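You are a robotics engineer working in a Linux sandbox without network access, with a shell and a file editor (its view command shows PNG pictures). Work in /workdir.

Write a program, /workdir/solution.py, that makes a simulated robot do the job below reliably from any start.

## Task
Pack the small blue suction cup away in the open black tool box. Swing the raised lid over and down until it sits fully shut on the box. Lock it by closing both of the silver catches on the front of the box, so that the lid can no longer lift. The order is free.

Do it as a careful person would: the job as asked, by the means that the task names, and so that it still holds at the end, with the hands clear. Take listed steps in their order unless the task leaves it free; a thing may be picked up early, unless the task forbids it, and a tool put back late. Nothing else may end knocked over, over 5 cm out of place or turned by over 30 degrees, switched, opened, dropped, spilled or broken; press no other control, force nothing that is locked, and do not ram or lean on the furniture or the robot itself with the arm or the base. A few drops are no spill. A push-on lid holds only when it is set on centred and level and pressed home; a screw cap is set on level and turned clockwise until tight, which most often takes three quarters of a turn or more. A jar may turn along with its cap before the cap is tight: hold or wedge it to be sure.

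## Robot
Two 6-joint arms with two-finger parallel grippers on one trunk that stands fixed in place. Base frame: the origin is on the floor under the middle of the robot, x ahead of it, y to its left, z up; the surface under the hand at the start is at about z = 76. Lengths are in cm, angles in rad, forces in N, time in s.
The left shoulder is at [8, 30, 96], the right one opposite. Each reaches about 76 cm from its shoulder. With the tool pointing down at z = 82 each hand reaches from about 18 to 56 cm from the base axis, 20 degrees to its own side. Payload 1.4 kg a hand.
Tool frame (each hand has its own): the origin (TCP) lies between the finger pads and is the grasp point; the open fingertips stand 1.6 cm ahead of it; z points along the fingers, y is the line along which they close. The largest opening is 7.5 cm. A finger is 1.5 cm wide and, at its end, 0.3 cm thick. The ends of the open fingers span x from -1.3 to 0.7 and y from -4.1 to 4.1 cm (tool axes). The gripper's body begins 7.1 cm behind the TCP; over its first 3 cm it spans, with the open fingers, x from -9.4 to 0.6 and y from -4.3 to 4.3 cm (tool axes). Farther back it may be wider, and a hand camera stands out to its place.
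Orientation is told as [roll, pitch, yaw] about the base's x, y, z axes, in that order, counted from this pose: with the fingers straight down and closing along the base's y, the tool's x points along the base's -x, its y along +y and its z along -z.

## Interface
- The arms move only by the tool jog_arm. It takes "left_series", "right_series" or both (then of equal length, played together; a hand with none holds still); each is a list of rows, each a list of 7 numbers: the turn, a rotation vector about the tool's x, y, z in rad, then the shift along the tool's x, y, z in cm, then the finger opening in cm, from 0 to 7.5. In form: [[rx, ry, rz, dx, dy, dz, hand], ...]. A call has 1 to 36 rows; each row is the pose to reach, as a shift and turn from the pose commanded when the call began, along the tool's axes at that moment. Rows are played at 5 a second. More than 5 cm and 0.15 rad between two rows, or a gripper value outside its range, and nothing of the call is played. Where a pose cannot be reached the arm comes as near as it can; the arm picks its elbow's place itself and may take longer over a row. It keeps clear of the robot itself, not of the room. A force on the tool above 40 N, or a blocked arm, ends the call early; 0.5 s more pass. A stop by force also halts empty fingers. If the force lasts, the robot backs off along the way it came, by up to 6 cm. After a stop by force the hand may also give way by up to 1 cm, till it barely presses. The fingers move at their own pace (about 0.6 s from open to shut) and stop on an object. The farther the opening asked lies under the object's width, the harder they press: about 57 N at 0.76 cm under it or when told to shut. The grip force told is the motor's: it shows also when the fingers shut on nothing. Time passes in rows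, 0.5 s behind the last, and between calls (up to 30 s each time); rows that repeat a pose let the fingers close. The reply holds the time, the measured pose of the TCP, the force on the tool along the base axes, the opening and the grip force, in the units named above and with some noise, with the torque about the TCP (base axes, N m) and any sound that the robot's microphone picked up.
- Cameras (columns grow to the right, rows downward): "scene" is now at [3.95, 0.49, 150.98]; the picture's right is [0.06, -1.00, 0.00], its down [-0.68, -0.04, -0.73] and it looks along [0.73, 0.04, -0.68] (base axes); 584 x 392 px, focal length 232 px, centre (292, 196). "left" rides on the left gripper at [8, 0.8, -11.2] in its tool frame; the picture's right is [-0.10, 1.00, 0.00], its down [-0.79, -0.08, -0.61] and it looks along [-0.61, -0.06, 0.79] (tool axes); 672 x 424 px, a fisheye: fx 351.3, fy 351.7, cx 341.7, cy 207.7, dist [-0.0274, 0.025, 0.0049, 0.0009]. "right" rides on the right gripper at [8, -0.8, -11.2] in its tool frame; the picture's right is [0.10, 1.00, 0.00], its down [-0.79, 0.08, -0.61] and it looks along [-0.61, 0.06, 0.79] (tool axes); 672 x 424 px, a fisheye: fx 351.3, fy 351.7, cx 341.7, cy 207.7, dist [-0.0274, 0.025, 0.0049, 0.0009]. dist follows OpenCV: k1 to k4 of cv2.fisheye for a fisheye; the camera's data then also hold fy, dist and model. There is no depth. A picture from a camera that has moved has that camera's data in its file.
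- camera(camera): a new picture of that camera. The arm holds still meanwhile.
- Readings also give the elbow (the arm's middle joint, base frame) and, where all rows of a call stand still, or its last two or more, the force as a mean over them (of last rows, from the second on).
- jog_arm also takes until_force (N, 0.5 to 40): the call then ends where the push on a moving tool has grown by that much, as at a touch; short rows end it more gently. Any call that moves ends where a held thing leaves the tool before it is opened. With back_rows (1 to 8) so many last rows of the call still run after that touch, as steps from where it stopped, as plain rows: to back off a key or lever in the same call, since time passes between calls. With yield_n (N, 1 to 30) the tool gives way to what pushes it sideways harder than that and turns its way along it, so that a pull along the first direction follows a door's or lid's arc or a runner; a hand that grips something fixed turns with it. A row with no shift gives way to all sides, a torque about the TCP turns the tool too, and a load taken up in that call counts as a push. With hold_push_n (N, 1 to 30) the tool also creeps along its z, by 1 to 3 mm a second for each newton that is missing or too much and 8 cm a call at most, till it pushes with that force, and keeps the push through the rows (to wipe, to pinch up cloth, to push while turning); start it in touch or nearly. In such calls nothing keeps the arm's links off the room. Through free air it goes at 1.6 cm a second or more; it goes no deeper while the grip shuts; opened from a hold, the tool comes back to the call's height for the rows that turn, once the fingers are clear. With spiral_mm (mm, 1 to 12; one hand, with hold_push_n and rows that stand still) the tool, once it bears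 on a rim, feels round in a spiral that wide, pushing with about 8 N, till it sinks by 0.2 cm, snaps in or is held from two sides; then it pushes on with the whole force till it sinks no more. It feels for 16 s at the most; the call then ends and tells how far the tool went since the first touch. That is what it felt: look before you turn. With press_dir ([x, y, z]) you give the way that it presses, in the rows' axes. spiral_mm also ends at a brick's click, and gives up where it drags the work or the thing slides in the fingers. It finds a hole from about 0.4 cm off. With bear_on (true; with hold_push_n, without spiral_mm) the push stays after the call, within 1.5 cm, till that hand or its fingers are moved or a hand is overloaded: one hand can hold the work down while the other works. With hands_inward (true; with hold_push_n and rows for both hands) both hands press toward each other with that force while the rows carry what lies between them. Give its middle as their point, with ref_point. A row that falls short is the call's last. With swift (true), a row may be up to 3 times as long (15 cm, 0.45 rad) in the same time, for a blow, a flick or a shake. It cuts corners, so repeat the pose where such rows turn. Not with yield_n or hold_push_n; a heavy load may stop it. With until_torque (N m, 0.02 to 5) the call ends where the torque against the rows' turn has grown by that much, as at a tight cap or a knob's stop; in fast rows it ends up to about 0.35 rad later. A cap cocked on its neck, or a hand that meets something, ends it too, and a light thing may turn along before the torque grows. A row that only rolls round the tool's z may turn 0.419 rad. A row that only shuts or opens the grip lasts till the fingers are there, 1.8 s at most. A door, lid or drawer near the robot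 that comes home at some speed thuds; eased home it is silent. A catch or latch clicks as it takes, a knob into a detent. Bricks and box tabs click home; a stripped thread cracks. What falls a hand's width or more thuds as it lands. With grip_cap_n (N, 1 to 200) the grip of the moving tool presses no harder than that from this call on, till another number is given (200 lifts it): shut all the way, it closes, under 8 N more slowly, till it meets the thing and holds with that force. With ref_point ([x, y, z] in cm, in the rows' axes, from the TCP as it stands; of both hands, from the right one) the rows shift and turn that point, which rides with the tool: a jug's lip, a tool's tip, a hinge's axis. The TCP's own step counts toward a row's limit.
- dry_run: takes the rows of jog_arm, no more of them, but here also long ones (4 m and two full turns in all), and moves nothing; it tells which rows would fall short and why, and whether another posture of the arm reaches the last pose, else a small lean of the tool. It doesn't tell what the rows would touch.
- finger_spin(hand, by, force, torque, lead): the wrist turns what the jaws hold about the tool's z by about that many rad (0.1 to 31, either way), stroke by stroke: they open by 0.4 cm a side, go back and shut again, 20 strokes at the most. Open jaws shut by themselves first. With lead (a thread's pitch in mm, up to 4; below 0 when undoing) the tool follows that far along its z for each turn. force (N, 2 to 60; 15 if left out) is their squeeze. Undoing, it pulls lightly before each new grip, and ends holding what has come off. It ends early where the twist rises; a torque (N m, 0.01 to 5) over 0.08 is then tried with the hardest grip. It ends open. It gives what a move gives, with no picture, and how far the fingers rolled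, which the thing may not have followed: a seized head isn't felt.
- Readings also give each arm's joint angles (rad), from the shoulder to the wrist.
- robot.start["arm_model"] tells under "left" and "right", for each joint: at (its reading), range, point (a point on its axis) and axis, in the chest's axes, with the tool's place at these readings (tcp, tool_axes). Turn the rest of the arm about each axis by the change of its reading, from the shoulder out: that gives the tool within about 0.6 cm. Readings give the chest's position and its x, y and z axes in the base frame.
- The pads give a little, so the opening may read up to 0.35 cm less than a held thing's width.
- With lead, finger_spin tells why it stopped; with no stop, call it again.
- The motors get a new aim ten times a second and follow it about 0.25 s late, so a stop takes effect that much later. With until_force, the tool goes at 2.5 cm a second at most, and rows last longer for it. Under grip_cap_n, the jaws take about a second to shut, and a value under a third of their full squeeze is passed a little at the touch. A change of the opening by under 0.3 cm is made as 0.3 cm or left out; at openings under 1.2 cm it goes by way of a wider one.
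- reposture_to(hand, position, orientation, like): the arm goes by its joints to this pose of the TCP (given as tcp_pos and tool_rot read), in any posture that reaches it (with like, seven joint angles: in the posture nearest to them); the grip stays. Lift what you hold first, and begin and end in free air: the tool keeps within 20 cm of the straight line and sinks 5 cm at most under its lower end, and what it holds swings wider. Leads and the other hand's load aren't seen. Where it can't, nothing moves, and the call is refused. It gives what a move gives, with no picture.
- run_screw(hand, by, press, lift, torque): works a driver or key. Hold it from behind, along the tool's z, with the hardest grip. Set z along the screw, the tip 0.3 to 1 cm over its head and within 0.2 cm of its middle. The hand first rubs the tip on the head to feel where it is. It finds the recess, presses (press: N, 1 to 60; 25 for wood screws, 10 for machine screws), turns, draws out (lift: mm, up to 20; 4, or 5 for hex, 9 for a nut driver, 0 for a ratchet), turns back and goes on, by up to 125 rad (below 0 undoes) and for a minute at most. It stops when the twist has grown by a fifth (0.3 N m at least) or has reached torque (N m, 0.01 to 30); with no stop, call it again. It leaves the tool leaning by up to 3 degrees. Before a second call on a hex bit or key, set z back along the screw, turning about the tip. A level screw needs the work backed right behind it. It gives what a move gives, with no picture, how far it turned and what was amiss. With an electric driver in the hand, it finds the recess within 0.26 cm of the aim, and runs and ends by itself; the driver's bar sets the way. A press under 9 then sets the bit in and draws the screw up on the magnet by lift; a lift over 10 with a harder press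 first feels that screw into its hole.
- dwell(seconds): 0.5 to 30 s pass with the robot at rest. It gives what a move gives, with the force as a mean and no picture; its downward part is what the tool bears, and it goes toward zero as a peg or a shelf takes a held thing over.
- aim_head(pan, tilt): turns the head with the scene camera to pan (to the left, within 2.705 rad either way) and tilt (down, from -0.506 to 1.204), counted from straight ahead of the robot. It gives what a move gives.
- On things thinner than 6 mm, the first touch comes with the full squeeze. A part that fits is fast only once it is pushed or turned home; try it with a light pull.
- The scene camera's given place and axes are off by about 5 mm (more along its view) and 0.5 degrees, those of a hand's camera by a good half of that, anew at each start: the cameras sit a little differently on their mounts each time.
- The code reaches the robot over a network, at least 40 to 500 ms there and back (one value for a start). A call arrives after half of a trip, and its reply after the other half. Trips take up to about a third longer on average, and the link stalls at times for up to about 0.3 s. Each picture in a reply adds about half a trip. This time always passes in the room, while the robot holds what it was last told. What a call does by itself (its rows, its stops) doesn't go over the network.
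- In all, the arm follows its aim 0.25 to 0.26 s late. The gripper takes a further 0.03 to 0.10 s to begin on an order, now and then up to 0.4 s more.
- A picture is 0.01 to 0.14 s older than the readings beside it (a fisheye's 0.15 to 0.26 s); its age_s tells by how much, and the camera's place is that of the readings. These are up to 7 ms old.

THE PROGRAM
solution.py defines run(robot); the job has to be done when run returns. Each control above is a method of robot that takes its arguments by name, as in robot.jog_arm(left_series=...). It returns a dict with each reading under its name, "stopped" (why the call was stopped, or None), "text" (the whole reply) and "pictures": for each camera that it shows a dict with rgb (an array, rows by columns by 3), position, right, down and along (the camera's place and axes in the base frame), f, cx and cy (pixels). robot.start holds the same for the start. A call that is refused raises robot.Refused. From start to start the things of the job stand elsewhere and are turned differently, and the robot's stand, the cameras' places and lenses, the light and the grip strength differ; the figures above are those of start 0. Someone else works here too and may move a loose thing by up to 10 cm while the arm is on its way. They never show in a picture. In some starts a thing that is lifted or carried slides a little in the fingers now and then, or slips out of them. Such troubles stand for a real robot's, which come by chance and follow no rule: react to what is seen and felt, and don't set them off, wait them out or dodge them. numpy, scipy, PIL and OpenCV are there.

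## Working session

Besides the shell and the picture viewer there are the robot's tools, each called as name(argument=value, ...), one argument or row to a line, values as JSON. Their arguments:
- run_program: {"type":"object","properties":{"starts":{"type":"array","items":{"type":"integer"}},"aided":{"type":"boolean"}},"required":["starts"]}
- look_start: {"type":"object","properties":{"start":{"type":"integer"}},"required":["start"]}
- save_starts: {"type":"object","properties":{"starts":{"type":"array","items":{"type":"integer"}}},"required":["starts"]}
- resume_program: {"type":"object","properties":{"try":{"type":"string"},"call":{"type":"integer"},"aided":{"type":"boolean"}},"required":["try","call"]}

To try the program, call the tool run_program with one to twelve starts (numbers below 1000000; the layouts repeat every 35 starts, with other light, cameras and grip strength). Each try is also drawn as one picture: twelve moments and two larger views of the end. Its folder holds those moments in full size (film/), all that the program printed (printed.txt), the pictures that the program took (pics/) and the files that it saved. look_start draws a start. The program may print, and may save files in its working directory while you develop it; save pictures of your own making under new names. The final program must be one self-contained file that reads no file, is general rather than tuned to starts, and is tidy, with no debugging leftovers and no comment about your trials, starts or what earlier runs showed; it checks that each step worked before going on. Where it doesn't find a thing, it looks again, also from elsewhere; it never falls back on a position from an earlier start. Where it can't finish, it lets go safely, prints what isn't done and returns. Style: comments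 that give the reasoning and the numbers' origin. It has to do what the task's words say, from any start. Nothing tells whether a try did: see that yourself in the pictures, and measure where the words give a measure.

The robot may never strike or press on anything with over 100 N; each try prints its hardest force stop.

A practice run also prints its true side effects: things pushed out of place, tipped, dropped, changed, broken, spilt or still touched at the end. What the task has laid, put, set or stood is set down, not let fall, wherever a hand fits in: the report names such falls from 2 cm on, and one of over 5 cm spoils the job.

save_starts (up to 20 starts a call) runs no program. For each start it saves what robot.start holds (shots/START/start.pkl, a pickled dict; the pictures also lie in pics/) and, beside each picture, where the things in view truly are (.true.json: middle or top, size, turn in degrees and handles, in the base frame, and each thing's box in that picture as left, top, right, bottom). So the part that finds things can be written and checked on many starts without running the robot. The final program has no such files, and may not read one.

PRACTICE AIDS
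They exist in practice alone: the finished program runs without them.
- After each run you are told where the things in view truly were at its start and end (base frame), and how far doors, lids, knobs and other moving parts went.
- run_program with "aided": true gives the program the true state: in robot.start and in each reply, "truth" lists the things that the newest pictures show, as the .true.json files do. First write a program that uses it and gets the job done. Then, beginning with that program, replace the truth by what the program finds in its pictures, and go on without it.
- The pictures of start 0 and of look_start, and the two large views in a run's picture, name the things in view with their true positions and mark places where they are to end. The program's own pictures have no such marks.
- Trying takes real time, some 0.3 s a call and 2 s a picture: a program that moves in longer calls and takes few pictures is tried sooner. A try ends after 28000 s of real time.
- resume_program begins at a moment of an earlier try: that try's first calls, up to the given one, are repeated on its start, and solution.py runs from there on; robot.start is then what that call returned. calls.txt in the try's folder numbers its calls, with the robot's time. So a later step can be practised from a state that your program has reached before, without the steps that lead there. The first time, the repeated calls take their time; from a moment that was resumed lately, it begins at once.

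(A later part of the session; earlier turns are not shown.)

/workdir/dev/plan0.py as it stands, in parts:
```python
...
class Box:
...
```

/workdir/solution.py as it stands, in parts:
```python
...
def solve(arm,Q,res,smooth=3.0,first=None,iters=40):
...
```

View /workdir/pics/s.png

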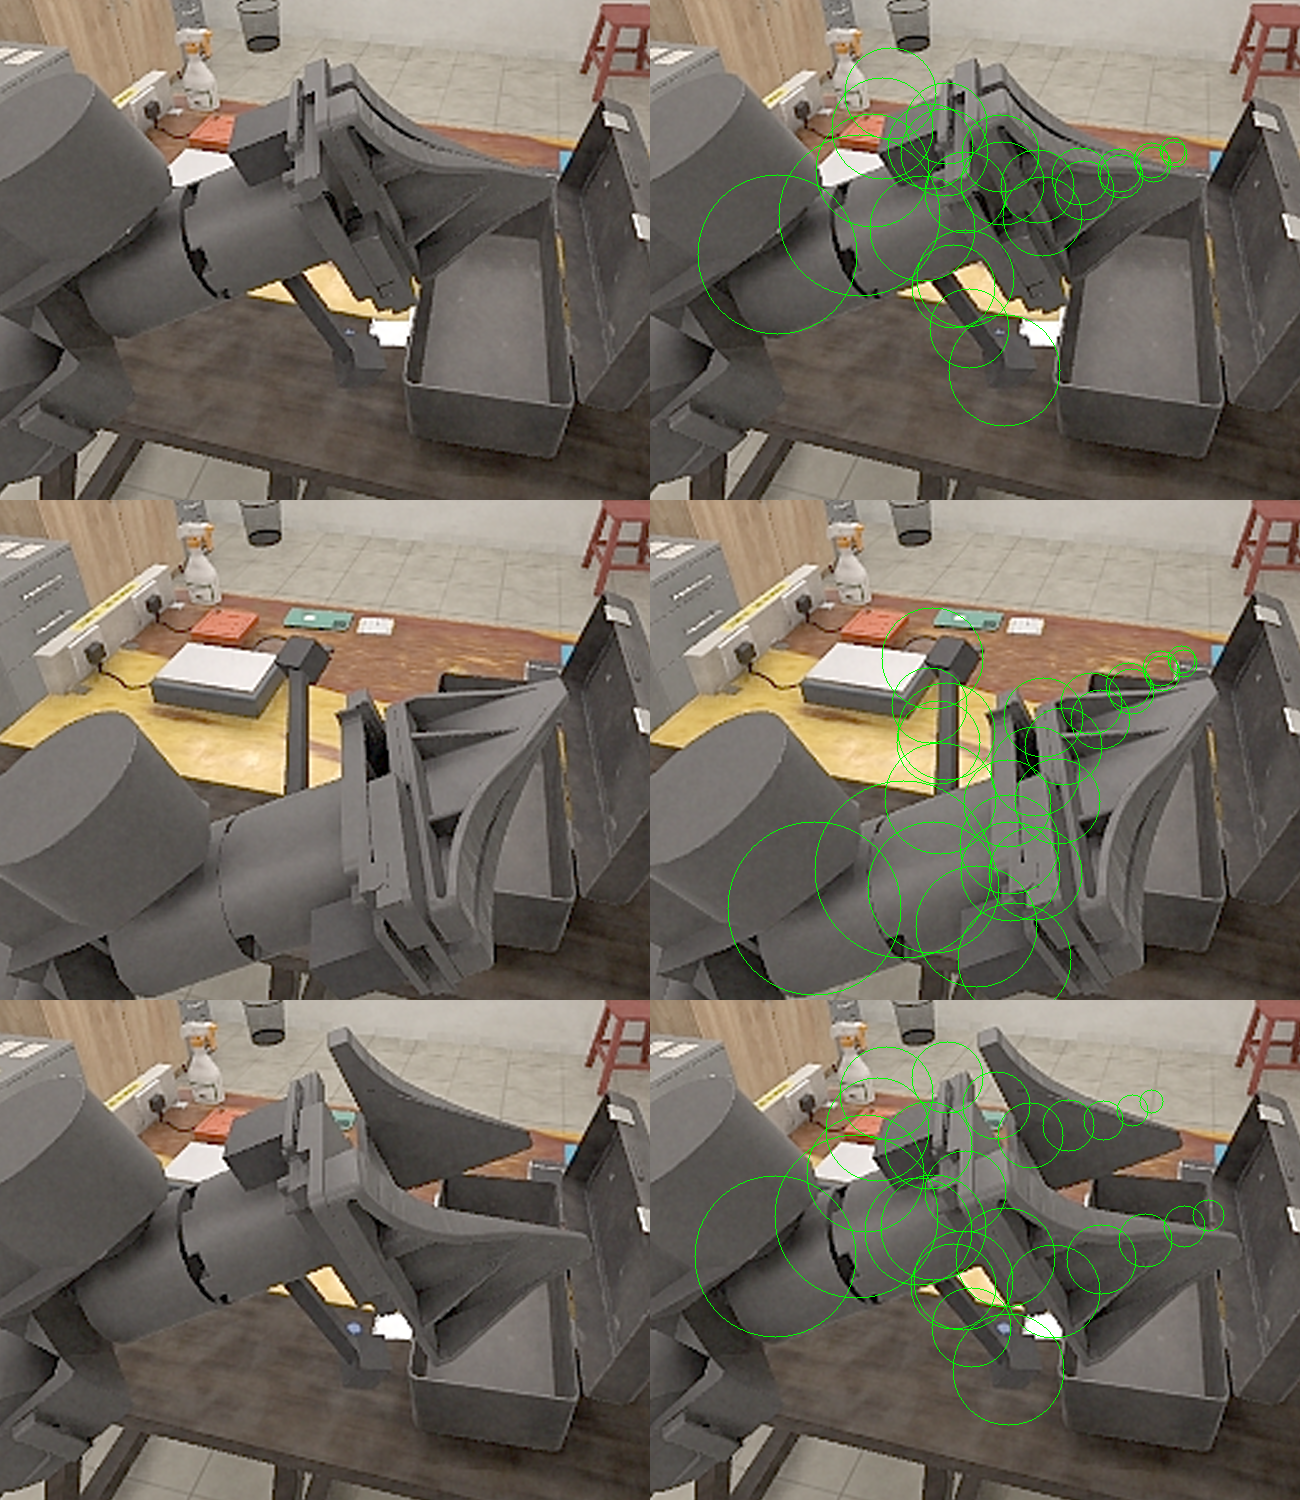

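```bash
cd /workdir/dev; cat > v2.py <<'E'
exec(open('lib0.py').read());exec(open('plan0.py').read())
import json
for s in range(35):
    d={}
    for c in('scene','left','right'): d.update({x['name']:x for x in json.load(open(f'../shots/{s}/pics/000_{c}.true.json'))['things']})
    b=d['tool box'];B=Box(*b['centre'][:2],np.radians(b['yaw']+180));rel=lambda p:np.round((np.array(p)-B.o)@B.R,1)
    st=pickle.load(open(f'../shots/{s}/start.pkl','rb'))
    print(s,'cup',rel(d['suction cup']['centre'])[:2],'R',rel(st['right_tcp_pos']),'f',st['pictures']['scene']['f'],[(k[:4],d[k]['centre'][:2],rel(d[k]['centre'])[:2].tolist()) for k in d if k in('warming plate','picture frame')], [k for k in d if k not in('warming plate','picture frame','suction cup','picture frame strut') and 'tool' not in k])
    if s==9:print(d['warming plate'])
E
python3 v2.py
```

```text
0 cup [-1.7 21.9] R [-19.5 -26.5  12.5] f 232.5 [('pict', [65.3, -57.6], [4.9, -54.9])] []
1 cup [ 4.2 19.9] R [-24.1 -30.7  12.4] f 286.5 [] []
2 cup [-0.  26.7] R [-32.2 -10.   12.5] f 240.7 [] []
3 cup [-19.5  14.7] R [-22.1 -25.3  12.7] f 222.7 [] []
4 cup [-1.  19.5] R [-20.3 -32.6  12.4] f 232.2 [] []
5 cup [-14.5  29.8] R [-17.1 -25.3  12.6] f 232.5 [] []
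6 cup [-3.6 36.9] R [-9.1 -1.5 11.4] f 251.4 [('warm', [78.5, 50.0], [20.9, 68.2])] []
7 cup [-12.5  18.1] R [-22.2 -25.2  12.5] f 252.6 [] []
8 cup [-8.6 20.4] R [-27.5 -31.2  12.5] f 220.6 [] []
9 cup [-7.1 14.4] R [-12.  -25.2  11.6] f 292.8 [('pict', [60.3, -67.6], [8.3, -62.6]), ('warm', [73.5, 55.0], [21.5, 60.0])] []
{'name': 'warming plate', 'centre': [73.5, 55.0, 79.4], 'size': [23.0, 13.6, 6.8], 'yaw': 90.0, 'tilt': 0, 'foot_top_z': [76.0, 82.8]}
10 cup [-10.4  23.2] R [ -9.2 -28.2  12.5] f 250.5 [('pict', [60.3, -67.6], [14.9, -53.2]), ('warm', [73.5, 55.0], [19.6, 70.0])] []
11 cup [-9.3 31.9] R [-12.2 -35.4  12.6] f 253.1 [('pict', [60.3, -67.6], [11.8, -60.3]), ('warm', [73.5, 55.0], [16.5, 62.9])] []
12 cup [11.8 15.8] R [-10.5 -26.9  12.6] f 247.7 [] []
13 cup [-7.9 27.4] R [-12.2 -25.2  11.6] f 271.5 [('warm', [73.5, 55.0], [21.5, 60.0]), ('pict', [60.3, -67.6], [8.3, -62.6])] []
14 cup [ 0.9 25.5] R [-12.2 -25.3  11.6] f 226.3 [('warm', [73.5, 55.0], [21.5, 60.0]), ('pict', [60.3, -67.6], [8.3, -62.6])] []
15 cup [-7.4 23.7] R [-16.2 -26.9  12.6] f 277.6 [('pict', [60.3, -72.6], [8.3, -56.9]), ('warm', [73.5, 50.0], [12.9, 66.4])] []
16 cup [-15.6  40.2] R [-15.9 -27.8  12.6] f 228.0 [('pict', [65.3, -67.6], [12.5, -53.3])] []
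17 cup [-17.4  24.7] R [-16.5 -33.2  12.4] f 252.2 [('pict', [65.3, -67.6], [10.4, -60.3])] []
18 cup [-6.8 18.7] R [-19.2 -30.8  12.4] f 258.0 [('pict', [65.3, -72.6], [8.3, -62.6]), ('warm', [78.5, 50.0], [21.5, 60.0])] []
19 cup [-21.   24.5] R [-22.7 -25.4  12.5] f 291.4 [] []
20 cup [-8.6 33.1] R [-24.1 -30.8  12.5] f 302.0 [] []
21 cup [-15.4  18.4] R [-12.2 -25.2  11.6] f 247.1 [('warm', [73.5, 55.0], [21.5, 60.0]), ('pict', [60.3, -67.6], [8.3, -62.6])] []
22 cup [ 1.6 17.8] R [-22.6 -30.1  12.4] f 269.4 [] []
23 cup [-8.5 18.9] R [-17.2 -25.3  12.6] f 219.4 [] []
24 cup [-8.5 17.2] R [-21.3 -28.5  12.6] f 290.7 [('pict', [60.3, -72.6], [-2.3, -62.3]), ('warm', [73.5, 50.0], [23.6, 58.3])] []
25 cup [-6.  25.9] R [-19.  -30.7  12.6] f 252.6 [('pict', [65.3, -72.6], [8.3, -62.6]), ('warm', [78.5, 50.0], [21.5, 60.0])] []
26 cup [-9.3 27.2] R [-19.1 -32.7  12.5] f 244.3 [('pict', [65.3, -67.6], [7.9, -60.1])] []
27 cup [-8.9 27.6] R [-15.5 -25.3  12.2] f 243.1 [] []
28 cup [-7.1 23.2] R [-21.3 -25.2  12.6] f 248.7 [('pict', [65.3, -67.6], [4.4, -53.6])] []
29 cup [-1.2 14.3] R [-22.2 -25.3  12.5] f 223.5 [] []
30 cup [-14.1  26.9] R [-21.9 -25.2  12.6] f 226.9 [] []
31 cup [-20.2  26.4] R [-22.8 -35.3  12.5] f 294.9 [('pict', [65.3, -67.6], [4.5, -62.1])] []
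32 cup [-2.9 25.6] R [-17.  -29.7  12.5] f 292.7 [('pict', [60.3, -67.6], [3.9, -57.6]), ('warm', [73.5, 55.0], [23.5, 64.2])] []
33 cup [-11.5  33.6] R [-16.8 -25.6  12.6] f 230.2 [] []
34 cup [-14.2  20.6] R [-12.1 -25.2  11.6] f 229.8 [('warm', [73.5, 55.0], [21.5, 60.0]), ('pict', [60.3, -67.6], [8.3, -62.6])] []
```

```bash
cd /workdir/dev; cat > p1_geom.py <<'E'
import cv2
import numpy as np
from scipy.optimize import least_squares
from scipy.spatial.transform import Rotation

TABLE = 76.0
UP = np.array([0.0, 0.0, 1.0])
OPEN = 7.5
TIP = np.array([0.0, 0.0, 1.6])

HALF_LENGTH, HALF_WIDTH, RIM = 20.0, 10.4, 12.3
FLOOR = 0.7
HINGE = np.array([0.0, -10.6, 12.4])
LID_REACH, LID_DEPTH = 21.0, 5.2
LID_OPEN = 105.0
CATCH_X = (-11.2, 11.2)
CATCH_Y, CATCH_Z = 11.2, 9.9
CATCH_LENGTH, CATCH_HALF = 5.4, 2.1
CATCH_OPEN = 100.0


def turn(vector):
    return Rotation.from_rotvec(np.asarray(vector, float)).as_matrix()


def turn_of(matrix):
    return Rotation.from_matrix(matrix).as_rotvec()


def unit(v):
    v = np.asarray(v, float)
    return v / np.linalg.norm(v, axis=-1, keepdims=True)


def about_x(degrees):
    return turn(np.radians(degrees)[..., None] * [1.0, 0.0, 0.0])


FINGERS_DOWN = np.diag([-1.0, 1.0, -1.0])


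def tool_axes(heading, tilt, roll=0.0):
    heading, tilt, roll = np.radians([heading, tilt, roll])
    return turn([0, 0, heading]) @ turn([0, -tilt, 0]) @ FINGERS_DOWN @ turn([0, 0, roll])


def block(centre, axes, half):
    return np.asarray(centre, float), np.asarray(axes, float), np.asarray(half, float)


class Box:
    def __init__(self, origin, axes):
        self.origin, self.axes = np.asarray(origin, float), np.asarray(axes, float)

    def at(self, point):
        return self.origin + np.asarray(point, float) @ self.axes.T

    def local(self, point):
        return (np.asarray(point, float) - self.origin) @ self.axes

    def lid_axes(self, angle):
        return self.axes @ about_x(angle)

    def on_lid(self, angle, point):
        return self.at(HINGE) + self.lid_axes(angle) @ np.asarray(point, float)

    def catch_axes(self, angle):
        return self.axes @ about_x(-np.asarray(angle, float))

    def on_catch(self, x, angle, point):
        return self.at([x, CATCH_Y, CATCH_Z]) + self.catch_axes(angle) @ np.asarray(point, float)

    def body(self):
        return [block(self.at([0, 0, RIM / 2]), self.axes, [HALF_LENGTH, HALF_WIDTH, RIM / 2])]

    def walls(self):
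        z = RIM / 2
        return ([block(self.at([0, s * (HALF_WIDTH - 0.3), z]), self.axes, [HALF_LENGTH, 0.3, z]) for s in (-1, 1)]
                + [block(self.at([s * (HALF_LENGTH - 0.3), 0, z]), self.axes, [0.3, HALF_WIDTH, z]) for s in (-1, 1)])

    def lid(self, angle):
        half = np.array([HALF_LENGTH, LID_REACH / 2, LID_DEPTH / 2])
        axes = self.lid_axes(angle)
        return [block(self.on_lid(angle, half * [0, 1, 1]), axes, half),
                block(self.on_lid(angle, [0, LID_REACH / 2, LID_DEPTH + 1.2]), axes, [8.0, 1.5, 1.4])]

    def catch(self, x, angle):
        return [block(self.on_catch(x, angle, [0, 0, CATCH_LENGTH / 2]), self.catch_axes(angle),
                      [CATCH_HALF, 0.4, CATCH_LENGTH / 2])]

    def catches(self, angles):
        return [b for x, a in zip(CATCH_X, angles) for b in self.catch(x, a)]


TABLE_TOP = [block([100, 0, TABLE - 20], np.eye(3), [75, 150, 20])]
ROOM = [block([-5, 0, 87], np.eye(3), [19, 40, 5]),
        block([-3, 0, 125], np.eye(3), [6, 6, 35]),
        block([95, 70, TABLE], np.eye(3), [30, 33, 7]),
        block([80, -75, TABLE], np.eye(3), [33, 34, 11])]


def distance_to(points, solid, knot):
    centre, axes, half = solid
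    if centre.ndim == 2:
        centre, axes = centre[knot][:, None], axes[knot]
    d = np.abs((points - centre) @ axes) - half
    return np.linalg.norm(np.maximum(d, 0), axis=-1) + np.minimum(d.max(-1), 0)


def hand_spheres(opening):
    finger = np.array([(-0.1, 0.15, 1.1, 0.5), (-0.3, 0.2, 0.0, 0.7), (-0.7, 0.3, -1.6, 1.0), (-0.6, 0.6, -3.3, 1.2),
                       (-2.3, 0.3, -3.6, 1.1), (-0.7, 1.3, -5.4, 1.4), (-3.2, 0.9, -5.5, 1.4), (-5.6, 0.5, -6.0, 1.2),
                       (-8.3, 0.4, -6.6, 1.1)]) + [0, opening / 2, 0, 0]
    rail = [(x, y, -8.0, 1.5) for x in (-0.9, -4.4, -7.9) for y in (-3.0, 0.0, 3.0)]
    wrist = [(-7.6, 0, -10.2, 2.0), (-4.4, 0, -11.5, 3.1), (-4.4, 0, -16.0, 3.3)]
    camera = [(0.5, 0, -11.5, 1.3), (3.0, 0, -11.8, 1.3), (5.5, 0, -12.0, 1.3), (8.5, 0, -11.8, 2.3)]
    return np.vstack([finger, finger * [1, -1, 1, 1], rail, wrist, camera])


class Chain:
    def __init__(self, start, side):
        model = start["arm_model"][side]
        chest, axes = np.array(start["chest position"]), np.array(start["chest axes"])
        self.used = [i for i, a in enumerate(model["axis"]) if np.any(a)]
        self.at = np.array(model["at"])[self.used]
        self.points = np.array(model["point"])[self.used] @ axes + chest
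        self.cross = [np.cross(np.eye(3), a) for a in unit(np.array(model["axis"])[self.used] @ axes)]
        self.tcp = np.array(model["tcp"]) @ axes + chest
        self.tool = Rotation.from_matrix((np.array(model["tool_axes"]) @ axes).T).as_matrix()
        self.low, self.high = (np.array(model["range"])[self.used] + [0.1, -0.1]).T
        self.low[2], self.low[4], self.high[4] = 0.55, 0.35, np.pi - 0.35

    def frames(self, joints):
        axes, shift, points = np.tile(np.eye(3), (len(joints), 1, 1)), np.zeros((len(joints), 3)), []
        for i, (point, k) in enumerate(zip(self.points, self.cross)):
            points.append(axes @ point + shift)
            angle = (joints[:, i] - self.at[i])[:, None, None]
            axes = axes @ (np.eye(3) + np.sin(angle) * k + (1 - np.cos(angle)) * (k @ k))
            shift = points[-1] - axes @ point
        return axes @ self.tcp + shift, axes @ self.tool, np.stack(points, 1)


class Poses:
    def __init__(self, chain, joints, knot, hand):
        self.joints, self.knot = joints, knot
        self.tcp, self.axes, points = chain.frames(joints)
        self.x, self.y, self.z = self.axes.transpose(2, 0, 1)
        share = np.linspace(0, 1, 6)[None, :, None]
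        arm = [points[:, 2:3] * (1 - share) + points[:, 3:4] * share, points[:, 4:5]]
        self.centres = np.concatenate([self.tcp[:, None] + hand[:, :3] @ self.axes.transpose(0, 2, 1)] + arm, 1)
        self.radii = np.r_[hand[:, 3], [4.0] * 7]
        self.behind = np.r_[np.linalg.norm((hand[:, :3] - TIP) * [1, 0, 1], axis=1), [30.0] * 7]

    def point(self, offset):
        return self.tcp + self.axes @ np.asarray(offset, float)

    def gaps(self, solids):
        return np.min([distance_to(self.centres, s, self.knot) for s in solids], 0) - self.radii

    def crowding(self, solids, margin=3.0, at_tip=None):
        wanted = margin if at_tip is None else np.minimum(margin, at_tip + 0.3 * self.behind)
        gaps = self.gaps(solids)
        return np.c_[0.4 * np.maximum(0, wanted - gaps), 1.5 * np.maximum(0, np.minimum(wanted, 1.2) - gaps)]


def optimise(chain, guess, hand, wishes, smooth=3.0, begin=None, rounds=40):
    path = np.array(guess, float)
    count = len(path)
    knots = np.arange(count)

    def residuals(joints, knot):
        parts = wishes(Poses(chain, joints, knot, hand))
        return np.column_stack(parts + [40 * (joints - np.clip(joints, chain.low, chain.high))])

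    steps = np.diff(np.eye(count + 1), axis=0)[0 if begin is not None else 1:, 1:]
    steps = smooth * np.kron(steps, np.eye(6))
    anchor = np.zeros(len(steps))
    if begin is not None:
        anchor[:6] = smooth * begin

    def cost_of(joints):
        return (residuals(joints, knots) ** 2).sum() + ((steps @ joints.ravel() - anchor) ** 2).sum()

    nudges = np.vstack([np.zeros(6), 1e-4 * np.eye(6)])
    cost, damping = cost_of(path), 10.0
    for _ in range(rounds):
        r = residuals((path[:, None] + nudges).reshape(-1, 6), np.repeat(knots, 7)).reshape(count, 7, -1)
        slopes = (r[:, 1:] - r[:, :1]) / 1e-4
        normal = steps.T @ steps
        for k in knots:
            normal[6 * k:6 * k + 6, 6 * k:6 * k + 6] += slopes[k] @ slopes[k].T
        gradient = steps.T @ (steps @ path.ravel() - anchor) + np.einsum("kim,km->ki", slopes, r[:, 0]).ravel()
        for _ in range(8):
            trial = path - np.linalg.solve(normal + damping * np.eye(6 * count), gradient).reshape(count, 6)
            gain = cost - cost_of(trial)
            if gain > 0:
                break
            damping *= 5
        else:
            break
        path, cost, damping = trial, cost - gain, max(damping / 4, 0.02)
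        if gain < 1e-3:
            break
    return path, cost


def reach(chain, tcp, axes, guess=None):
    def wishes(p):
        return [p.tcp - tcp, 10 * (p.axes - axes).reshape(-1, 9)]
    return optimise(chain, [chain.at if guess is None else guess], np.zeros((0, 4)), wishes, rounds=25)[0][0]
E
cat > p2_hand.py <<'E'


class Trouble(Exception):
    pass


class Hand:
    def __init__(self, robot, side):
        self.robot, self.side = robot, side
        self.chain = Chain(robot.start, side)
        self.read(robot.start)
        self.aim = self.tcp, self.axes
        self.opening = min(OPEN, round(self.width, 1))

    def read(self, reply):
        key = self.side + "_"
        self.tcp = np.array(reply[key + "tcp_pos"], float)
        self.axes = Rotation.from_euler("xyz", reply[key + "tool_rot"]).as_matrix() @ FINGERS_DOWN
        self.joints = np.array(reply[key + "joint angles"], float)[self.chain.used]
        self.width = reply[key + "width"]
        self.force = np.array(reply[key + "contact_force"], float)

    def spheres(self):
        return hand_spheres(self.opening)

    def solids(self):
        p = Poses(self.chain, self.joints[None], np.zeros(1, int), self.spheres())
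        return ([block(p.point([-3.5, 0, -7.0])[0], p.axes[0], [5.5, 3 + self.opening / 2, 8.0]),
                 block(p.point([5.0, 0, -11.8])[0], p.axes[0], [5.5, 2.0, 2.0])]
                + [block(c, np.eye(3), [3.3] * 3) for c in p.centres[0, -7:]])

    def poses_along(self, path, pace=0.09):
        path = np.vstack([self.joints, path])
        fine = [np.linspace(a, b, 2 + int(np.abs(b - a).max() / pace))[1:] for a, b in zip(path[:-1], path[1:])]
        return list(zip(*self.chain.frames(np.vstack(fine))[:2]))

    def spaced(self, poses, step):
        out, (tcp, axes) = [], self.aim
        for next_tcp, next_axes in poses:
            swing = turn_of(axes.T @ next_axes)
            count = 1 + int(max(np.linalg.norm(next_tcp - tcp) / step, np.linalg.norm(swing) / 0.14))
            out += [(tcp + (next_tcp - tcp) * k / count, axes @ turn(swing * k / count)) for k in range(1, count + 1)]
            tcp, axes = next_tcp, next_axes
        return out

    def rows(self, poses):
        tcp, axes = self.aim
        return [[float(v) for v in (*turn_of(axes.T @ a), *(axes.T @ (p - tcp)), self.opening)] for p, a in poses]

    def play(self, poses, **options):
        for k in range(0, len(poses), 36):
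            part = poses[k:k + 36]
            reply = self.robot.jog_arm(**{self.side + "_series": self.rows(part)}, **options)
            self.read(reply)
            cut = bool(reply["stopped"]) or "out of reach" in reply["text"]
            self.aim = (self.tcp, self.axes) if cut else part[-1]
            if cut:
                break
        return reply

    def move(self, poses, step=3.0, **options):
        return self.play(self.spaced(poses, step), **options)

    def follow(self, path, step=3.0, **options):
        return self.move(self.poses_along(path), step, **options)

    def route(self, goal, solids):
        count = 14
        def wishes(p):
            return [p.crowding(solids, 4.0), 100 * (p.knot == count - 1)[:, None] * (p.joints - goal)]
        best = None
        line = np.linspace(self.joints, goal, count + 1)[1:]
        bulge = np.sin(np.linspace(0, np.pi, count + 1)[1:])[:, None]
        for detour in ([0, 0, 0, 0, 0, 0], [0, -0.6, 0, 0, 0, 0], [-0.4, -0.4, 0, 0, 0, 0], [0, -0.9, 0.4, 0, 0, 0]):
            path, cost = optimise(self.chain, line + bulge * detour, self.spheres(), wishes, 12.0, self.joints)
            gaps = Poses(self.chain, path, np.arange(count), self.spheres()).gaps(solids).min(1)
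            if best is None or cost < best[0]:
                best = cost, path, gaps
            if gaps.min() >= min(2.0, gaps[0], gaps[-1]):
                break
        self.last_gaps = best[2]
        return best[1]
E
cat > dbg.py <<'E'


import pickle, time
class Logged:
    def __init__(s, robot):
        s._r=robot; s.start=robot.start; s.Refused=robot.Refused; s.log=[('start',robot.start)]; s.tag=''; s.n=0; s.verbose=True
    def __getattr__(s, name):
        f=getattr(s._r,name)
        def call(**kw):
            r=f(**kw); s.n+=1; s.log.append((s.tag,r)); s.last=r
            ex=[l for l in r['text'].split('\n') if l and not l.startswith(('left_','right_','clock','chest','head','left joints','right joints'))]
            t=''
            if 'truth' in r:
                T={x['name']:x for x in r['truth']}
                t=' '.join(str(T[k].get('now',T[k]['centre'])) if k in T else '-' for k in('tool box','suction cup','tool box lid','tool box right catch','tool box left catch'))
            if name=='jog_arm':
                hs=[h for h in('left','right') if h+'_series' in kw]
                m=' '.join(f"{h[0]}{len(kw[h+'_series'])} {r[h+'_tcp_pos']} F{r[h+'_contact_force']} w{r[h+'_width']}" for h in hs)
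                if s.verbose or ex or r['stopped']: print(s.n,s.tag,r['clock'],m,t,r['stopped'] or '',ex or '')
            elif s.verbose and name!='camera': print(s.n,s.tag,name,t,ex or '')
            return r
        return call
    def save(s): pickle.dump(s.log,open('log.pkl','wb'))
def true_box(r):
    T={x['name']:x for x in r['truth']}; c=T['tool box']['centre']
    a=np.array(T['tool box left catch']['pivot'])-T['tool box right catch']['pivot'] if 'tool box left catch' in T and 'tool box right catch' in T else T['tool box lid']['axis']
    return Box([c[0],c[1],TABLE],turn([0,0,np.arctan2(a[1],a[0])]))
E
cat > e4.py <<'E'

def best_of(chain, seeds, count, hand, wishes, smooth=3.0):
    return min((optimise(chain, np.tile(s,(count,1)), hand, wishes, smooth) for s in seeds), key=lambda r:r[1])
def plan_push(h, box, angles):
    tg=np.array([box.on_lid(a,[-14,17,LID_DEPTH]) for a in angles]); lid=box.lid(np.minimum(angles,LID_OPEN)); n=box.lid_axes(angles)[:,:,2]
    def wishes(p): return [3*(p.point(TIP)-tg[p.knot]),p.crowding(lid,3,-1),p.crowding(ROOM+box.body()),1.5*(p.z+n[p.knot])]
    return best_of(h.chain,[reach(h.chain,tg[0],tool_axes(40,70,r)) for r in(0,)],len(angles),hand_spheres(0),wishes)
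def plan_support(h, box, angles, depth, opening, roll):
    rim=np.array([box.on_lid(a,[0,LID_REACH,0]) for a in angles]); LA=box.lid_axes(angles); lid=box.lid(angles)
    side=np.sign(roll)
    def wishes(p):
        c=p.point([0,-side*opening/2,1.6]); d=np.einsum('ni,nij->nj',c-rim[p.knot],LA[p.knot]); zl=p.z@box.axes
        # the finger crosses the rim
        along=depth[p.knot]/np.maximum(0.3,np.hypot(zl[:,1],zl[:,2]))
        e=(c-along[:,None]*p.z-rim[p.knot])@box.axes
        want=-np.sin(np.radians(np.minimum(25,angles[p.knot]*0.5)))
        return [4*e[:,1:],e[:,0]-np.clip(e[:,0],-5,4),8*(zl[:,2]-want),4*np.maximum(0,zl[:,1]+0.85),(8*p.x[:,2] if roll else 8*p.y[:,2]),
          p.crowding(box.body()+lid,2.5,-2.5),p.crowding(box.catches([100,100])+TABLE_TOP+ROOM,2.5)]
    return best_of(h.chain,[reach(h.chain,rim[0],tool_axes(-60,75,roll))],len(angles),hand_spheres(opening),wishes)
def plan_catch(h, box, x, others):
    ang=np.array([135,135,120,105,90,75,60,45,30,15,0.]); rad=np.array([6,4,3.5,3.5,3.5,3.5,3.5,3.5,3.5,3.5,3.5])
    tg=np.array([box.on_catch(x,a,[0,0.9,r]) for a,r in zip(ang,rad)]); flap=box.catch(x,np.minimum(ang,100))
    def wishes(p): return [4*(p.point([0,0,1.1])-tg[p.knot]),p.crowding(box.body()+box.lid(0.)+flap,2.5,-.5),p.crowding(others+TABLE_TOP+ROOM,2.5),3*(p.z@box.axes[:,1]+1)]
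    Q,c=best_of(h.chain,[reach(h.chain,tg[0],tool_axes(-45,65,r)) for r in(-60,0,60)],len(ang),hand_spheres(0),wishes,8)
    P=Poses(h.chain,Q,np.arange(len(Q)),hand_spheres(0));print('catch cost',round(c,1),'z',P.z[[0,-1]].round(2).tolist(),'x',P.x[[0,-1]].round(2).tolist(),'gaps',P.gaps(box.body()+box.lid(0.)+TABLE_TOP)[:,P.behind>5].min(1).round(1))
    return Q
def run(robot):
    robot=Logged(robot)
    try:
        L,R=Hand(robot,'left'),Hand(robot,'right');box=true_box(robot.start)
        S=box.body()+box.lid(105.)+box.catches([100,100])+TABLE_TOP+ROOM
        pa=np.array([118,105,95,85,78,71,64,57.]);QR,c=plan_push(R,box,pa);print(c)
        sa=np.array([62,55,48,40,30,20,12,6,3,1.5,1.5,1.5,1.5]);dp=np.array([2.5]*9+[2,1,-1,-4]);QL,c=plan_support(L,box,sa,dp,OPEN_,ROLL_);print(c)
        R.opening=0;robot.tag='R to';R.follow(R.route(QR[0],S));print(R.last_gaps.round(1))
        L.opening=OPEN_;robot.tag='L to';L.follow(L.route(QL[0],S));print(L.last_gaps.round(1))
        robot.camera(camera='left')
        robot.tag='push';R.follow(QR[1:6],1.0);R.follow(QR[6:7],.5);robot.camera(camera='left');robot.camera(camera='scene')
        robot.tag='low';L.follow(QL[1:3],1.);R.follow(QR[7:8],.5)
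        for k in (slice(3,6),slice(6,9),slice(9,10),slice(10,11)):L.follow(QL[k],1.)
        robot.camera(camera='left');L.follow(QL[11:],.4);robot.camera(camera='left');robot.camera(camera='scene')
        L.opening=0;ca=[100,100]
        for i,x in enumerate(CATCH_X):
            Q=plan_catch(L,box,x,box.catch(CATCH_X[1-i],ca[1-i]));robot.tag=f'catch{i}'
            L.follow(L.route(Q[0],box.body()+box.lid(0.)+box.catches(ca)+TABLE_TOP+ROOM));print(L.last_gaps.round(1));robot.camera(camera='left')
            for k in (slice(1,4),slice(4,7),slice(7,9),slice(9,10),slice(10,11)):L.follow(Q[k],1.)
            for k in range(4):L.move([(L.aim[0]-.4*box.axes[:,1],L.aim[1])])
            L.move([(L.aim[0]+5*box.axes[:,1],L.aim[1])]);robot.camera(camera='left');ca[i]=0
        robot.camera(camera='scene')
    finally: robot.save()
OPEN_,ROLL_=7.5,90
E
cat p1_geom.py p2_hand.py dbg.py e4.py > ../solution.py
cat > t4.py <<'E'
exec(open('../solution.py').read())
import json,time
class FR:
    def __init__(s,n):
        s.start=pickle.load(open(f'../shots/{n}/start.pkl','rb'));s.start['truth']=json.load(open(f'../shots/{n}/pics/000_scene.true.json'))['things']
for n in(0,2,6,8):
    r=FR(n);L,R=Hand(r,'left'),Hand(r,'right');box=true_box(r.start);t=time.time()
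    print(n,plan_push(R,box,np.array([118,105,95,85,78,71,64,57.]))[1])
    sa=np.array([62,55,48,40,30,20,12,6,3,1.5,1.5,1.5,1.5]);dp=np.array([2.5]*9+[2,1,-1,-4])
    for o,ro in((7.5,90),(7.5,-90),(0,90),(0,-90),(0,0)):
        Q,c=plan_support(L,box,sa,dp,o,ro);P=Poses(L.chain,Q,np.arange(len(Q)),hand_spheres(o));print(o,ro,round(c,1),P.z[[0,8]].round(2).tolist(),P.x[[0,8]].round(2).tolist(),P.y[8].round(2),box.local(P.tcp[8]).round(1))
    for i,x in enumerate(CATCH_X):plan_catch(L,box,x,box.catch(CATCH_X[1-i],[100,0][i]))
    print(time.time()-t)
E
export OMP_NUM_THREADS=1; python3 t4.py
```

```text
0 3.910501893848714
7.5 90 3.4 [[0.36, -0.84, -0.4], [0.25, -0.97, -0.05]] [[0.92, 0.39, 0.01], [0.97, 0.25, 0.0]] [ 0.01 -0.05  1.  ] [ 3.4  9.3 17.2]
7.5 -90 2.9 [[0.44, -0.81, -0.4], [0.32, -0.95, -0.05]] [[-0.88, -0.48, -0.0], [-0.95, -0.32, -0.0]] [-0.01  0.05 -1.  ] [ 3.1  9.2 17.2]
0 90 3.3 [[0.35, -0.85, -0.4], [0.26, -0.97, -0.05]] [[0.93, 0.38, 0.0], [0.97, 0.26, 0.0]] [ 0.01 -0.05  1.  ] [ 4.1  9.4 13.5]
0 -90 2.8 [[0.41, -0.82, -0.4], [0.36, -0.93, -0.05]] [[-0.89, -0.45, 0.0], [-0.93, -0.36, -0.0]] [-0.01  0.05 -1.  ] [ 3.   9.4 13.4]
0 0 3.2 [[0.41, -0.82, -0.4], [0.28, -0.96, -0.05]] [[-0.17, 0.36, -0.92], [-0.01, 0.05, -1.0]] [0.96 0.28 0.  ] [ 3.3  9.4 13.5]
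catch cost 6.5 z [[0.36, -0.93, -0.06], [0.28, -0.96, 0.01]] x [[-0.93, -0.36, -0.02], [-0.96, -0.28, -0.02]] gaps [1.1 2.3 2.9 3.4 4.1 5.1 6.2 7.1 7.4 6.6 5.7]
catch cost 7.0 z [[0.48, -0.88, -0.03], [0.42, -0.9, 0.07]] x [[-0.88, -0.47, -0.09], [-0.89, -0.43, -0.14]] gaps [0.9 2.  2.7 3.4 4.1 4.9 5.7 6.4 7.  6.7 5.8]
0.7377312183380127
2 5.667646570086605
7.5 90 3.6 [[0.39, -0.85, -0.37], [0.21, -0.98, -0.04]] [[0.91, 0.41, 0.02], [0.98, 0.22, 0.0]] [ 0.01 -0.04  1.  ] [ 3.6  9.3 17.2]
7.5 -90 3.5 [[0.6, -0.73, -0.33], [0.27, -0.96, -0.04]] [[-0.77, -0.63, 0.0], [-0.96, -0.27, -0.0]] [-0.01  0.04 -1.  ] [ 3.2  9.3 17.2]
0 90 3.0 [[0.32, -0.86, -0.39], [0.14, -0.99, -0.05]] [[0.94, 0.34, 0.01], [0.99, 0.14, 0.0]] [ 0.01 -0.05  1.  ] [ 3.3  9.5 13.5]
0 -90 2.7 [[0.47, -0.79, -0.39], [0.36, -0.93, -0.05]] [[-0.86, -0.51, -0.0], [-0.93, -0.36, -0.01]] [-0.01  0.05 -1.  ] [ 4.3  9.4 13.5]
0 0 3.6 [[0.5, -0.8, -0.34], [0.18, -0.98, -0.05]] [[-0.17, 0.29, -0.94], [-0.01, 0.05, -1.0]] [0.98 0.18 0.  ] [ 3.3  9.5 13.5]
catch cost 5.6 z [[0.32, -0.95, -0.04], [0.21, -0.97, 0.09]] x [[-0.95, -0.31, -0.09], [-0.96, -0.23, -0.18]] gaps [1.  2.1 2.7 3.4 4.2 4.9 5.6 6.2 6.7 6.5 5.6]
catch cost 6.9 z [[0.26, -0.97, -0.03], [0.25, -0.96, 0.09]] x [[0.96, 0.26, -0.13], [0.95, 0.26, 0.19]] gaps [1.  2.  2.3 2.1 2.4 2.9 3.6 4.2 4.8 5.3 4.7]
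0.7802302837371826
6 7.156382004731026
7.5 90 3.8 [[0.31, -0.88, -0.36], [0.1, -0.99, -0.04]] [[0.95, 0.32, 0.02], [1.0, 0.1, 0.0]] [ 0.   -0.04  1.  ] [ 3.5  9.3 17.2]
7.5 -90 3.8 [[0.57, -0.76, -0.32], [0.18, -0.98, -0.04]] [[-0.8, -0.6, 0.01], [-0.98, -0.18, -0.0]] [-0.01  0.04 -1.  ] [ 3.1  9.3 17.2]
0 90 3.1 [[0.24, -0.89, -0.39], [0.03, -1.0, -0.05]] [[0.97, 0.26, 0.01], [1.0, 0.03, 0.0]] [ 0.   -0.05  1.  ] [ 2.8  9.5 13.5]
0 -90 2.9 [[0.45, -0.81, -0.38], [0.31, -0.95, -0.05]] [[-0.88, -0.48, 0.0], [-0.95, -0.31, -0.01]] [-0.01  0.05 -1.  ] [ 4.3  9.4 13.5]
0 0 4.0 [[0.47, -0.82, -0.32], [0.09, -0.99, -0.05]] [[-0.15, 0.28, -0.95], [-0.0, 0.05, -1.0]] [1.   0.09 0.  ] [ 3.2  9.5 13.5]
catch cost 5.5 z [[0.25, -0.97, -0.04], [0.15, -0.98, 0.09]] x [[-0.97, -0.24, -0.08], [-0.97, -0.16, -0.15]] gaps [1.  2.1 2.7 3.4 4.2 5.  5.7 6.3 6.7 6.4 5.6]
catch cost 6.1 z [[0.13, -0.99, -0.03], [0.13, -0.99, 0.08]] x [[0.98, 0.14, -0.13], [0.97, 0.15, 0.19]] gaps [1.  2.  2.3 2.2 2.5 3.1 3.7 4.3 4.9 5.4 4.9]
0.7863242626190186
8 3.6063915746350164
7.5 90 3.1 [[0.41, -0.82, -0.4], [0.31, -0.95, -0.05]] [[0.9, 0.44, 0.01], [0.95, 0.31, 0.0]] [ 0.01 -0.05  1.  ] [ 3.3  9.2 17.2]
7.5 -90 2.9 [[0.51, -0.77, -0.39], [0.41, -0.91, -0.05]] [[-0.83, -0.56, -0.0], [-0.91, -0.41, -0.0]] [-0.02  0.04 -1.  ] [ 2.6  9.2 17.2]
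0 90 3.3 [[0.38, -0.83, -0.41], [0.3, -0.95, -0.05]] [[0.91, 0.42, 0.0], [0.95, 0.3, 0.0]] [ 0.01 -0.05  1.  ] [ 4.2  9.4 13.5]
0 -90 2.7 [[0.46, -0.79, -0.4], [0.36, -0.93, -0.05]] [[-0.86, -0.5, -0.0], [-0.93, -0.36, -0.0]] [-0.02  0.05 -1.  ] [ 1.1  9.4 13.4]
0 0 3.0 [[0.46, -0.79, -0.39], [0.34, -0.94, -0.05]] [[-0.19, 0.34, -0.92], [-0.02, 0.05, -1.0]] [0.94 0.34 0.  ] [ 3.1  9.4 13.5]
catch cost 7.0 z [[0.47, -0.88, -0.03], [0.39, -0.92, 0.05]] x [[-0.88, -0.46, -0.08], [-0.91, -0.4, -0.1]] gaps [0.9 2.1 2.8 3.5 4.3 5.3 6.1 6.8 7.3 6.7 5.8]
catch cost 10.7 z [[0.42, -0.91, -0.02], [0.37, -0.92, 0.09]] x [[0.89, 0.42, -0.17], [0.89, 0.38, 0.23]] gaps [1.  1.9 2.1 1.8 1.9 2.4 3.1 3.7 4.2 4.7 4.3]
0.6820294857025146
```

run_program(
  starts=[0],
  aided=true,
)

```text
start 0: the program ran to its end; ended at 70 s after 45 calls; force stops 0; side effects: none; picture: runs/008_start0/film.png
truly, at the start (base frame, cm): suction cup middle [56.0, 18.9, 78.1], turned -9.0 degrees; tool box middle [58.5, -2.9, 82.1], turned -178.0 degrees; tool box lid middle [59.2, -20.3, 97.9], turned to 105.0 degrees (shut 0.0, open 105.0); tool box left catch middle [69.1, 11.4, 85.4], turned to 100.0 degrees (shut 0.0, open 100.0); tool box right catch middle [46.7, 10.5, 85.4], turned to 100.0 degrees (shut 0.0, open 100.0); picture frame strut middle [57.5, -57.6, 79.8], turned to 0.0 degrees (shut -88.0, open 0.0); picture frame middle [65.3, -57.6, 81.8], turned 90.0 degrees
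truly, at the end (base frame, cm): suction cup middle [56.0, 18.9, 78.1], turned -9.0 degrees; tool box middle [58.7, -3.5, 82.2], turned -174.0 degrees; tool box lid middle [58.6, -3.1, 92.6], turned to -0.0 degrees (shut 0.0, open 105.0); tool box left catch middle [68.4, 11.0, 87.5], turned to 53.2 degrees (shut 0.0, open 100.0); tool box right catch middle [46.4, 6.5, 88.6], turned to 0.0 degrees (shut 0.0, open 100.0); inner frame middle [93.4, -0.8, 76.6], turned -1.0 degrees; back cover middle [93.9, -0.5, 76.1], turned 0.0 degrees; cleaning brush middle [91.2, -16.7, 77.2], turned 63.0 degrees
truly, parts that move: tool box lid turns from 0 (shut) to 105 (open) degrees: 105 at the start, -0 to 105 on the way, -0 at the end; tool box left catch turns from 0 (shut) to 100 (open) degrees: 100 at the start, 53.2 to 100 on the way, 53.2 at the end; tool box right catch turns from 0 (shut) to 100 (open) degrees: 100 at the start, -0 to 100 on the way, 0 at the end; picture frame strut turns from -88 (shut) to 0 (open) degrees: 0 at the start, 0 to 0 on the way, 0 at the end; screwdriver swivel cap turns from 0 (shut) to 360 (open) degrees: -0 at the start, -0 to -0 on the way, -0 at the end
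78.1] -0.0 73.0 100.0  
23 catch0 46.9 l2 [46.14, 11.48, 87.48] F[0.9, 1.1, -4.4] w0.0 [58.4, -1.6, 82.2] [56.0, 18.9, 78.1] -0.0 28.0 100.0  
24 catch0 47.7 l1 [46.18, 10.92, 88.33] F[-2.1, 0.9, -0.4] w0.0 [58.4, -1.6, 82.2] [56.0, 18.9, 78.1] -0.0 0.1 100.0  ['heard: click']
25 catch0 48.6 l1 [46.2, 10.42, 88.72] F[-0.6, 3.3, -3.4] w0.0 [58.4, -1.7, 82.2] [56.0, 18.9, 78.1] -0.0 -0.0 100.0  
26 catch0 49.4 l1 [46.33, 10.12, 88.78] F[-1.3, 4.4, -1.4] w0.0 [58.4, -1.9, 82.2] [56.0, 18.9, 78.1] -0.0 -0.0 100.0  
27 catch0 50.3 l1 [46.39, 9.8, 88.84] F[-2.1, 3.9, -1.6] w0.0 [58.4, -2.1, 82.2] [56.0, 18.9, 78.1] -0.0 -0.0 100.0  
28 catch0 51.1 l1 [46.4, 9.37, 88.88] F[-1.2, 3.4, -1.4] w0.0 [58.4, -2.4, 82.2] [56.0, 18.9, 78.1] -0.0 -0.0 100.0  
29 catch0 51.9 l1 [46.38, 8.93, 88.89] F[-4.0, 5.4, 0.5] w0.0 [58.4, -2.6, 82.2] [56.0, 18.9, 78.1] -0.0 -0.0 100.0  
30 catch0 53.0 l2 [46.31, 13.11, 88.96] F[1.8, -0.2, -1.8] w0.0 [58.4, -2.6, 82.2] [56.0, 18.9, 78.1] -0.0 0.0 100.0  
catch cost 7.0 z [[0.48, -0.88, -0.03], [0.42, -0.9, 0.07]] x [[-0.88, -0.47, -0.09], [-0.89, -0.43, -0.14]] gaps [0.9 2.  2.7 3.4 4.1 4.9 5.7 6.4 7.  6.7 5.8]
32 catch1 59.6 l28 [68.53, 14.51, 82.11] F[-13.4, 2.1, 4.9] w0.0 [58.4, -2.6, 82.2] [56.0, 18.8, 78.2] -0.0 0.0 100.0  
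[3.9 4.6 4.7 4.6 4.5 4.4 4.3 4.2 4.1 3.7 2.9 2.  1.9 1.2]
34 catch1 61.2 l4 [68.3, 12.81, 83.1] F[-5.7, -0.4, 1.4] w0.0 [58.4, -2.6, 82.2] [56.0, 17.5, 78.8] -0.0 0.0 99.2  
35 catch1 62.4 l3 [68.22, 13.04, 85.34] F[2.8, -0.3, -2.6] w0.0 [58.4, -2.6, 82.2] [56.0, 18.9, 78.1] -0.0 0.0 81.8  
36 catch1 63.5 l2 [68.31, 12.74, 86.05] F[14.0, 1.6, -9.7] w0.0 [58.4, -2.7, 82.2] [56.0, 18.9, 78.1] -0.0 0.0 71.4  
37 catch1 64.4 l1 [68.31, 12.63, 86.01] F[-5.7, 1.9, -2.5] w0.0 [58.4, -2.7, 82.2] [56.0, 18.9, 78.1] -0.0 0.0 71.3  
38 catch1 65.2 l1 [68.7, 11.9, 85.93] F[0.0, 2.3, -2.1] w0.0 [58.6, -2.9, 82.2] [56.0, 18.9, 78.1] -0.0 0.0 71.2  
39 catch1 66.0 l1 [68.79, 11.71, 85.97] F[-3.7, 3.8, -2.4] w0.0 [58.6, -3.0, 82.2] [56.0, 18.9, 78.1] -0.0 0.0 71.2  
40 catch1 66.8 l1 [68.91, 11.41, 85.97] F[-1.5, 2.9, -4.1] w0.0 [58.7, -3.2, 82.2] [56.0, 18.9, 78.1] -0.0 0.0 71.2  
41 catch1 67.6 l1 [68.94, 11.1, 85.95] F[-8.8, 2.6, -1.9] w0.0 [58.7, -3.3, 82.2] [56.0, 18.9, 78.1] -0.0 0.0 71.2  
42 catch1 68.5 l1 [69.12, 10.66, 86.0] F[1.9, 3.3, -5.5] w0.0 [58.7, -3.6, 82.2] [56.0, 18.9, 78.1] -0.0 0.0 71.2  
43 catch1 69.5 l2 [68.21, 13.37, 87.37] F[9.3, -0.5, -5.3] w0.0 [58.7, -3.5, 82.2] [56.0, 18.9, 78.1] -0.0 0.0 53.2
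```

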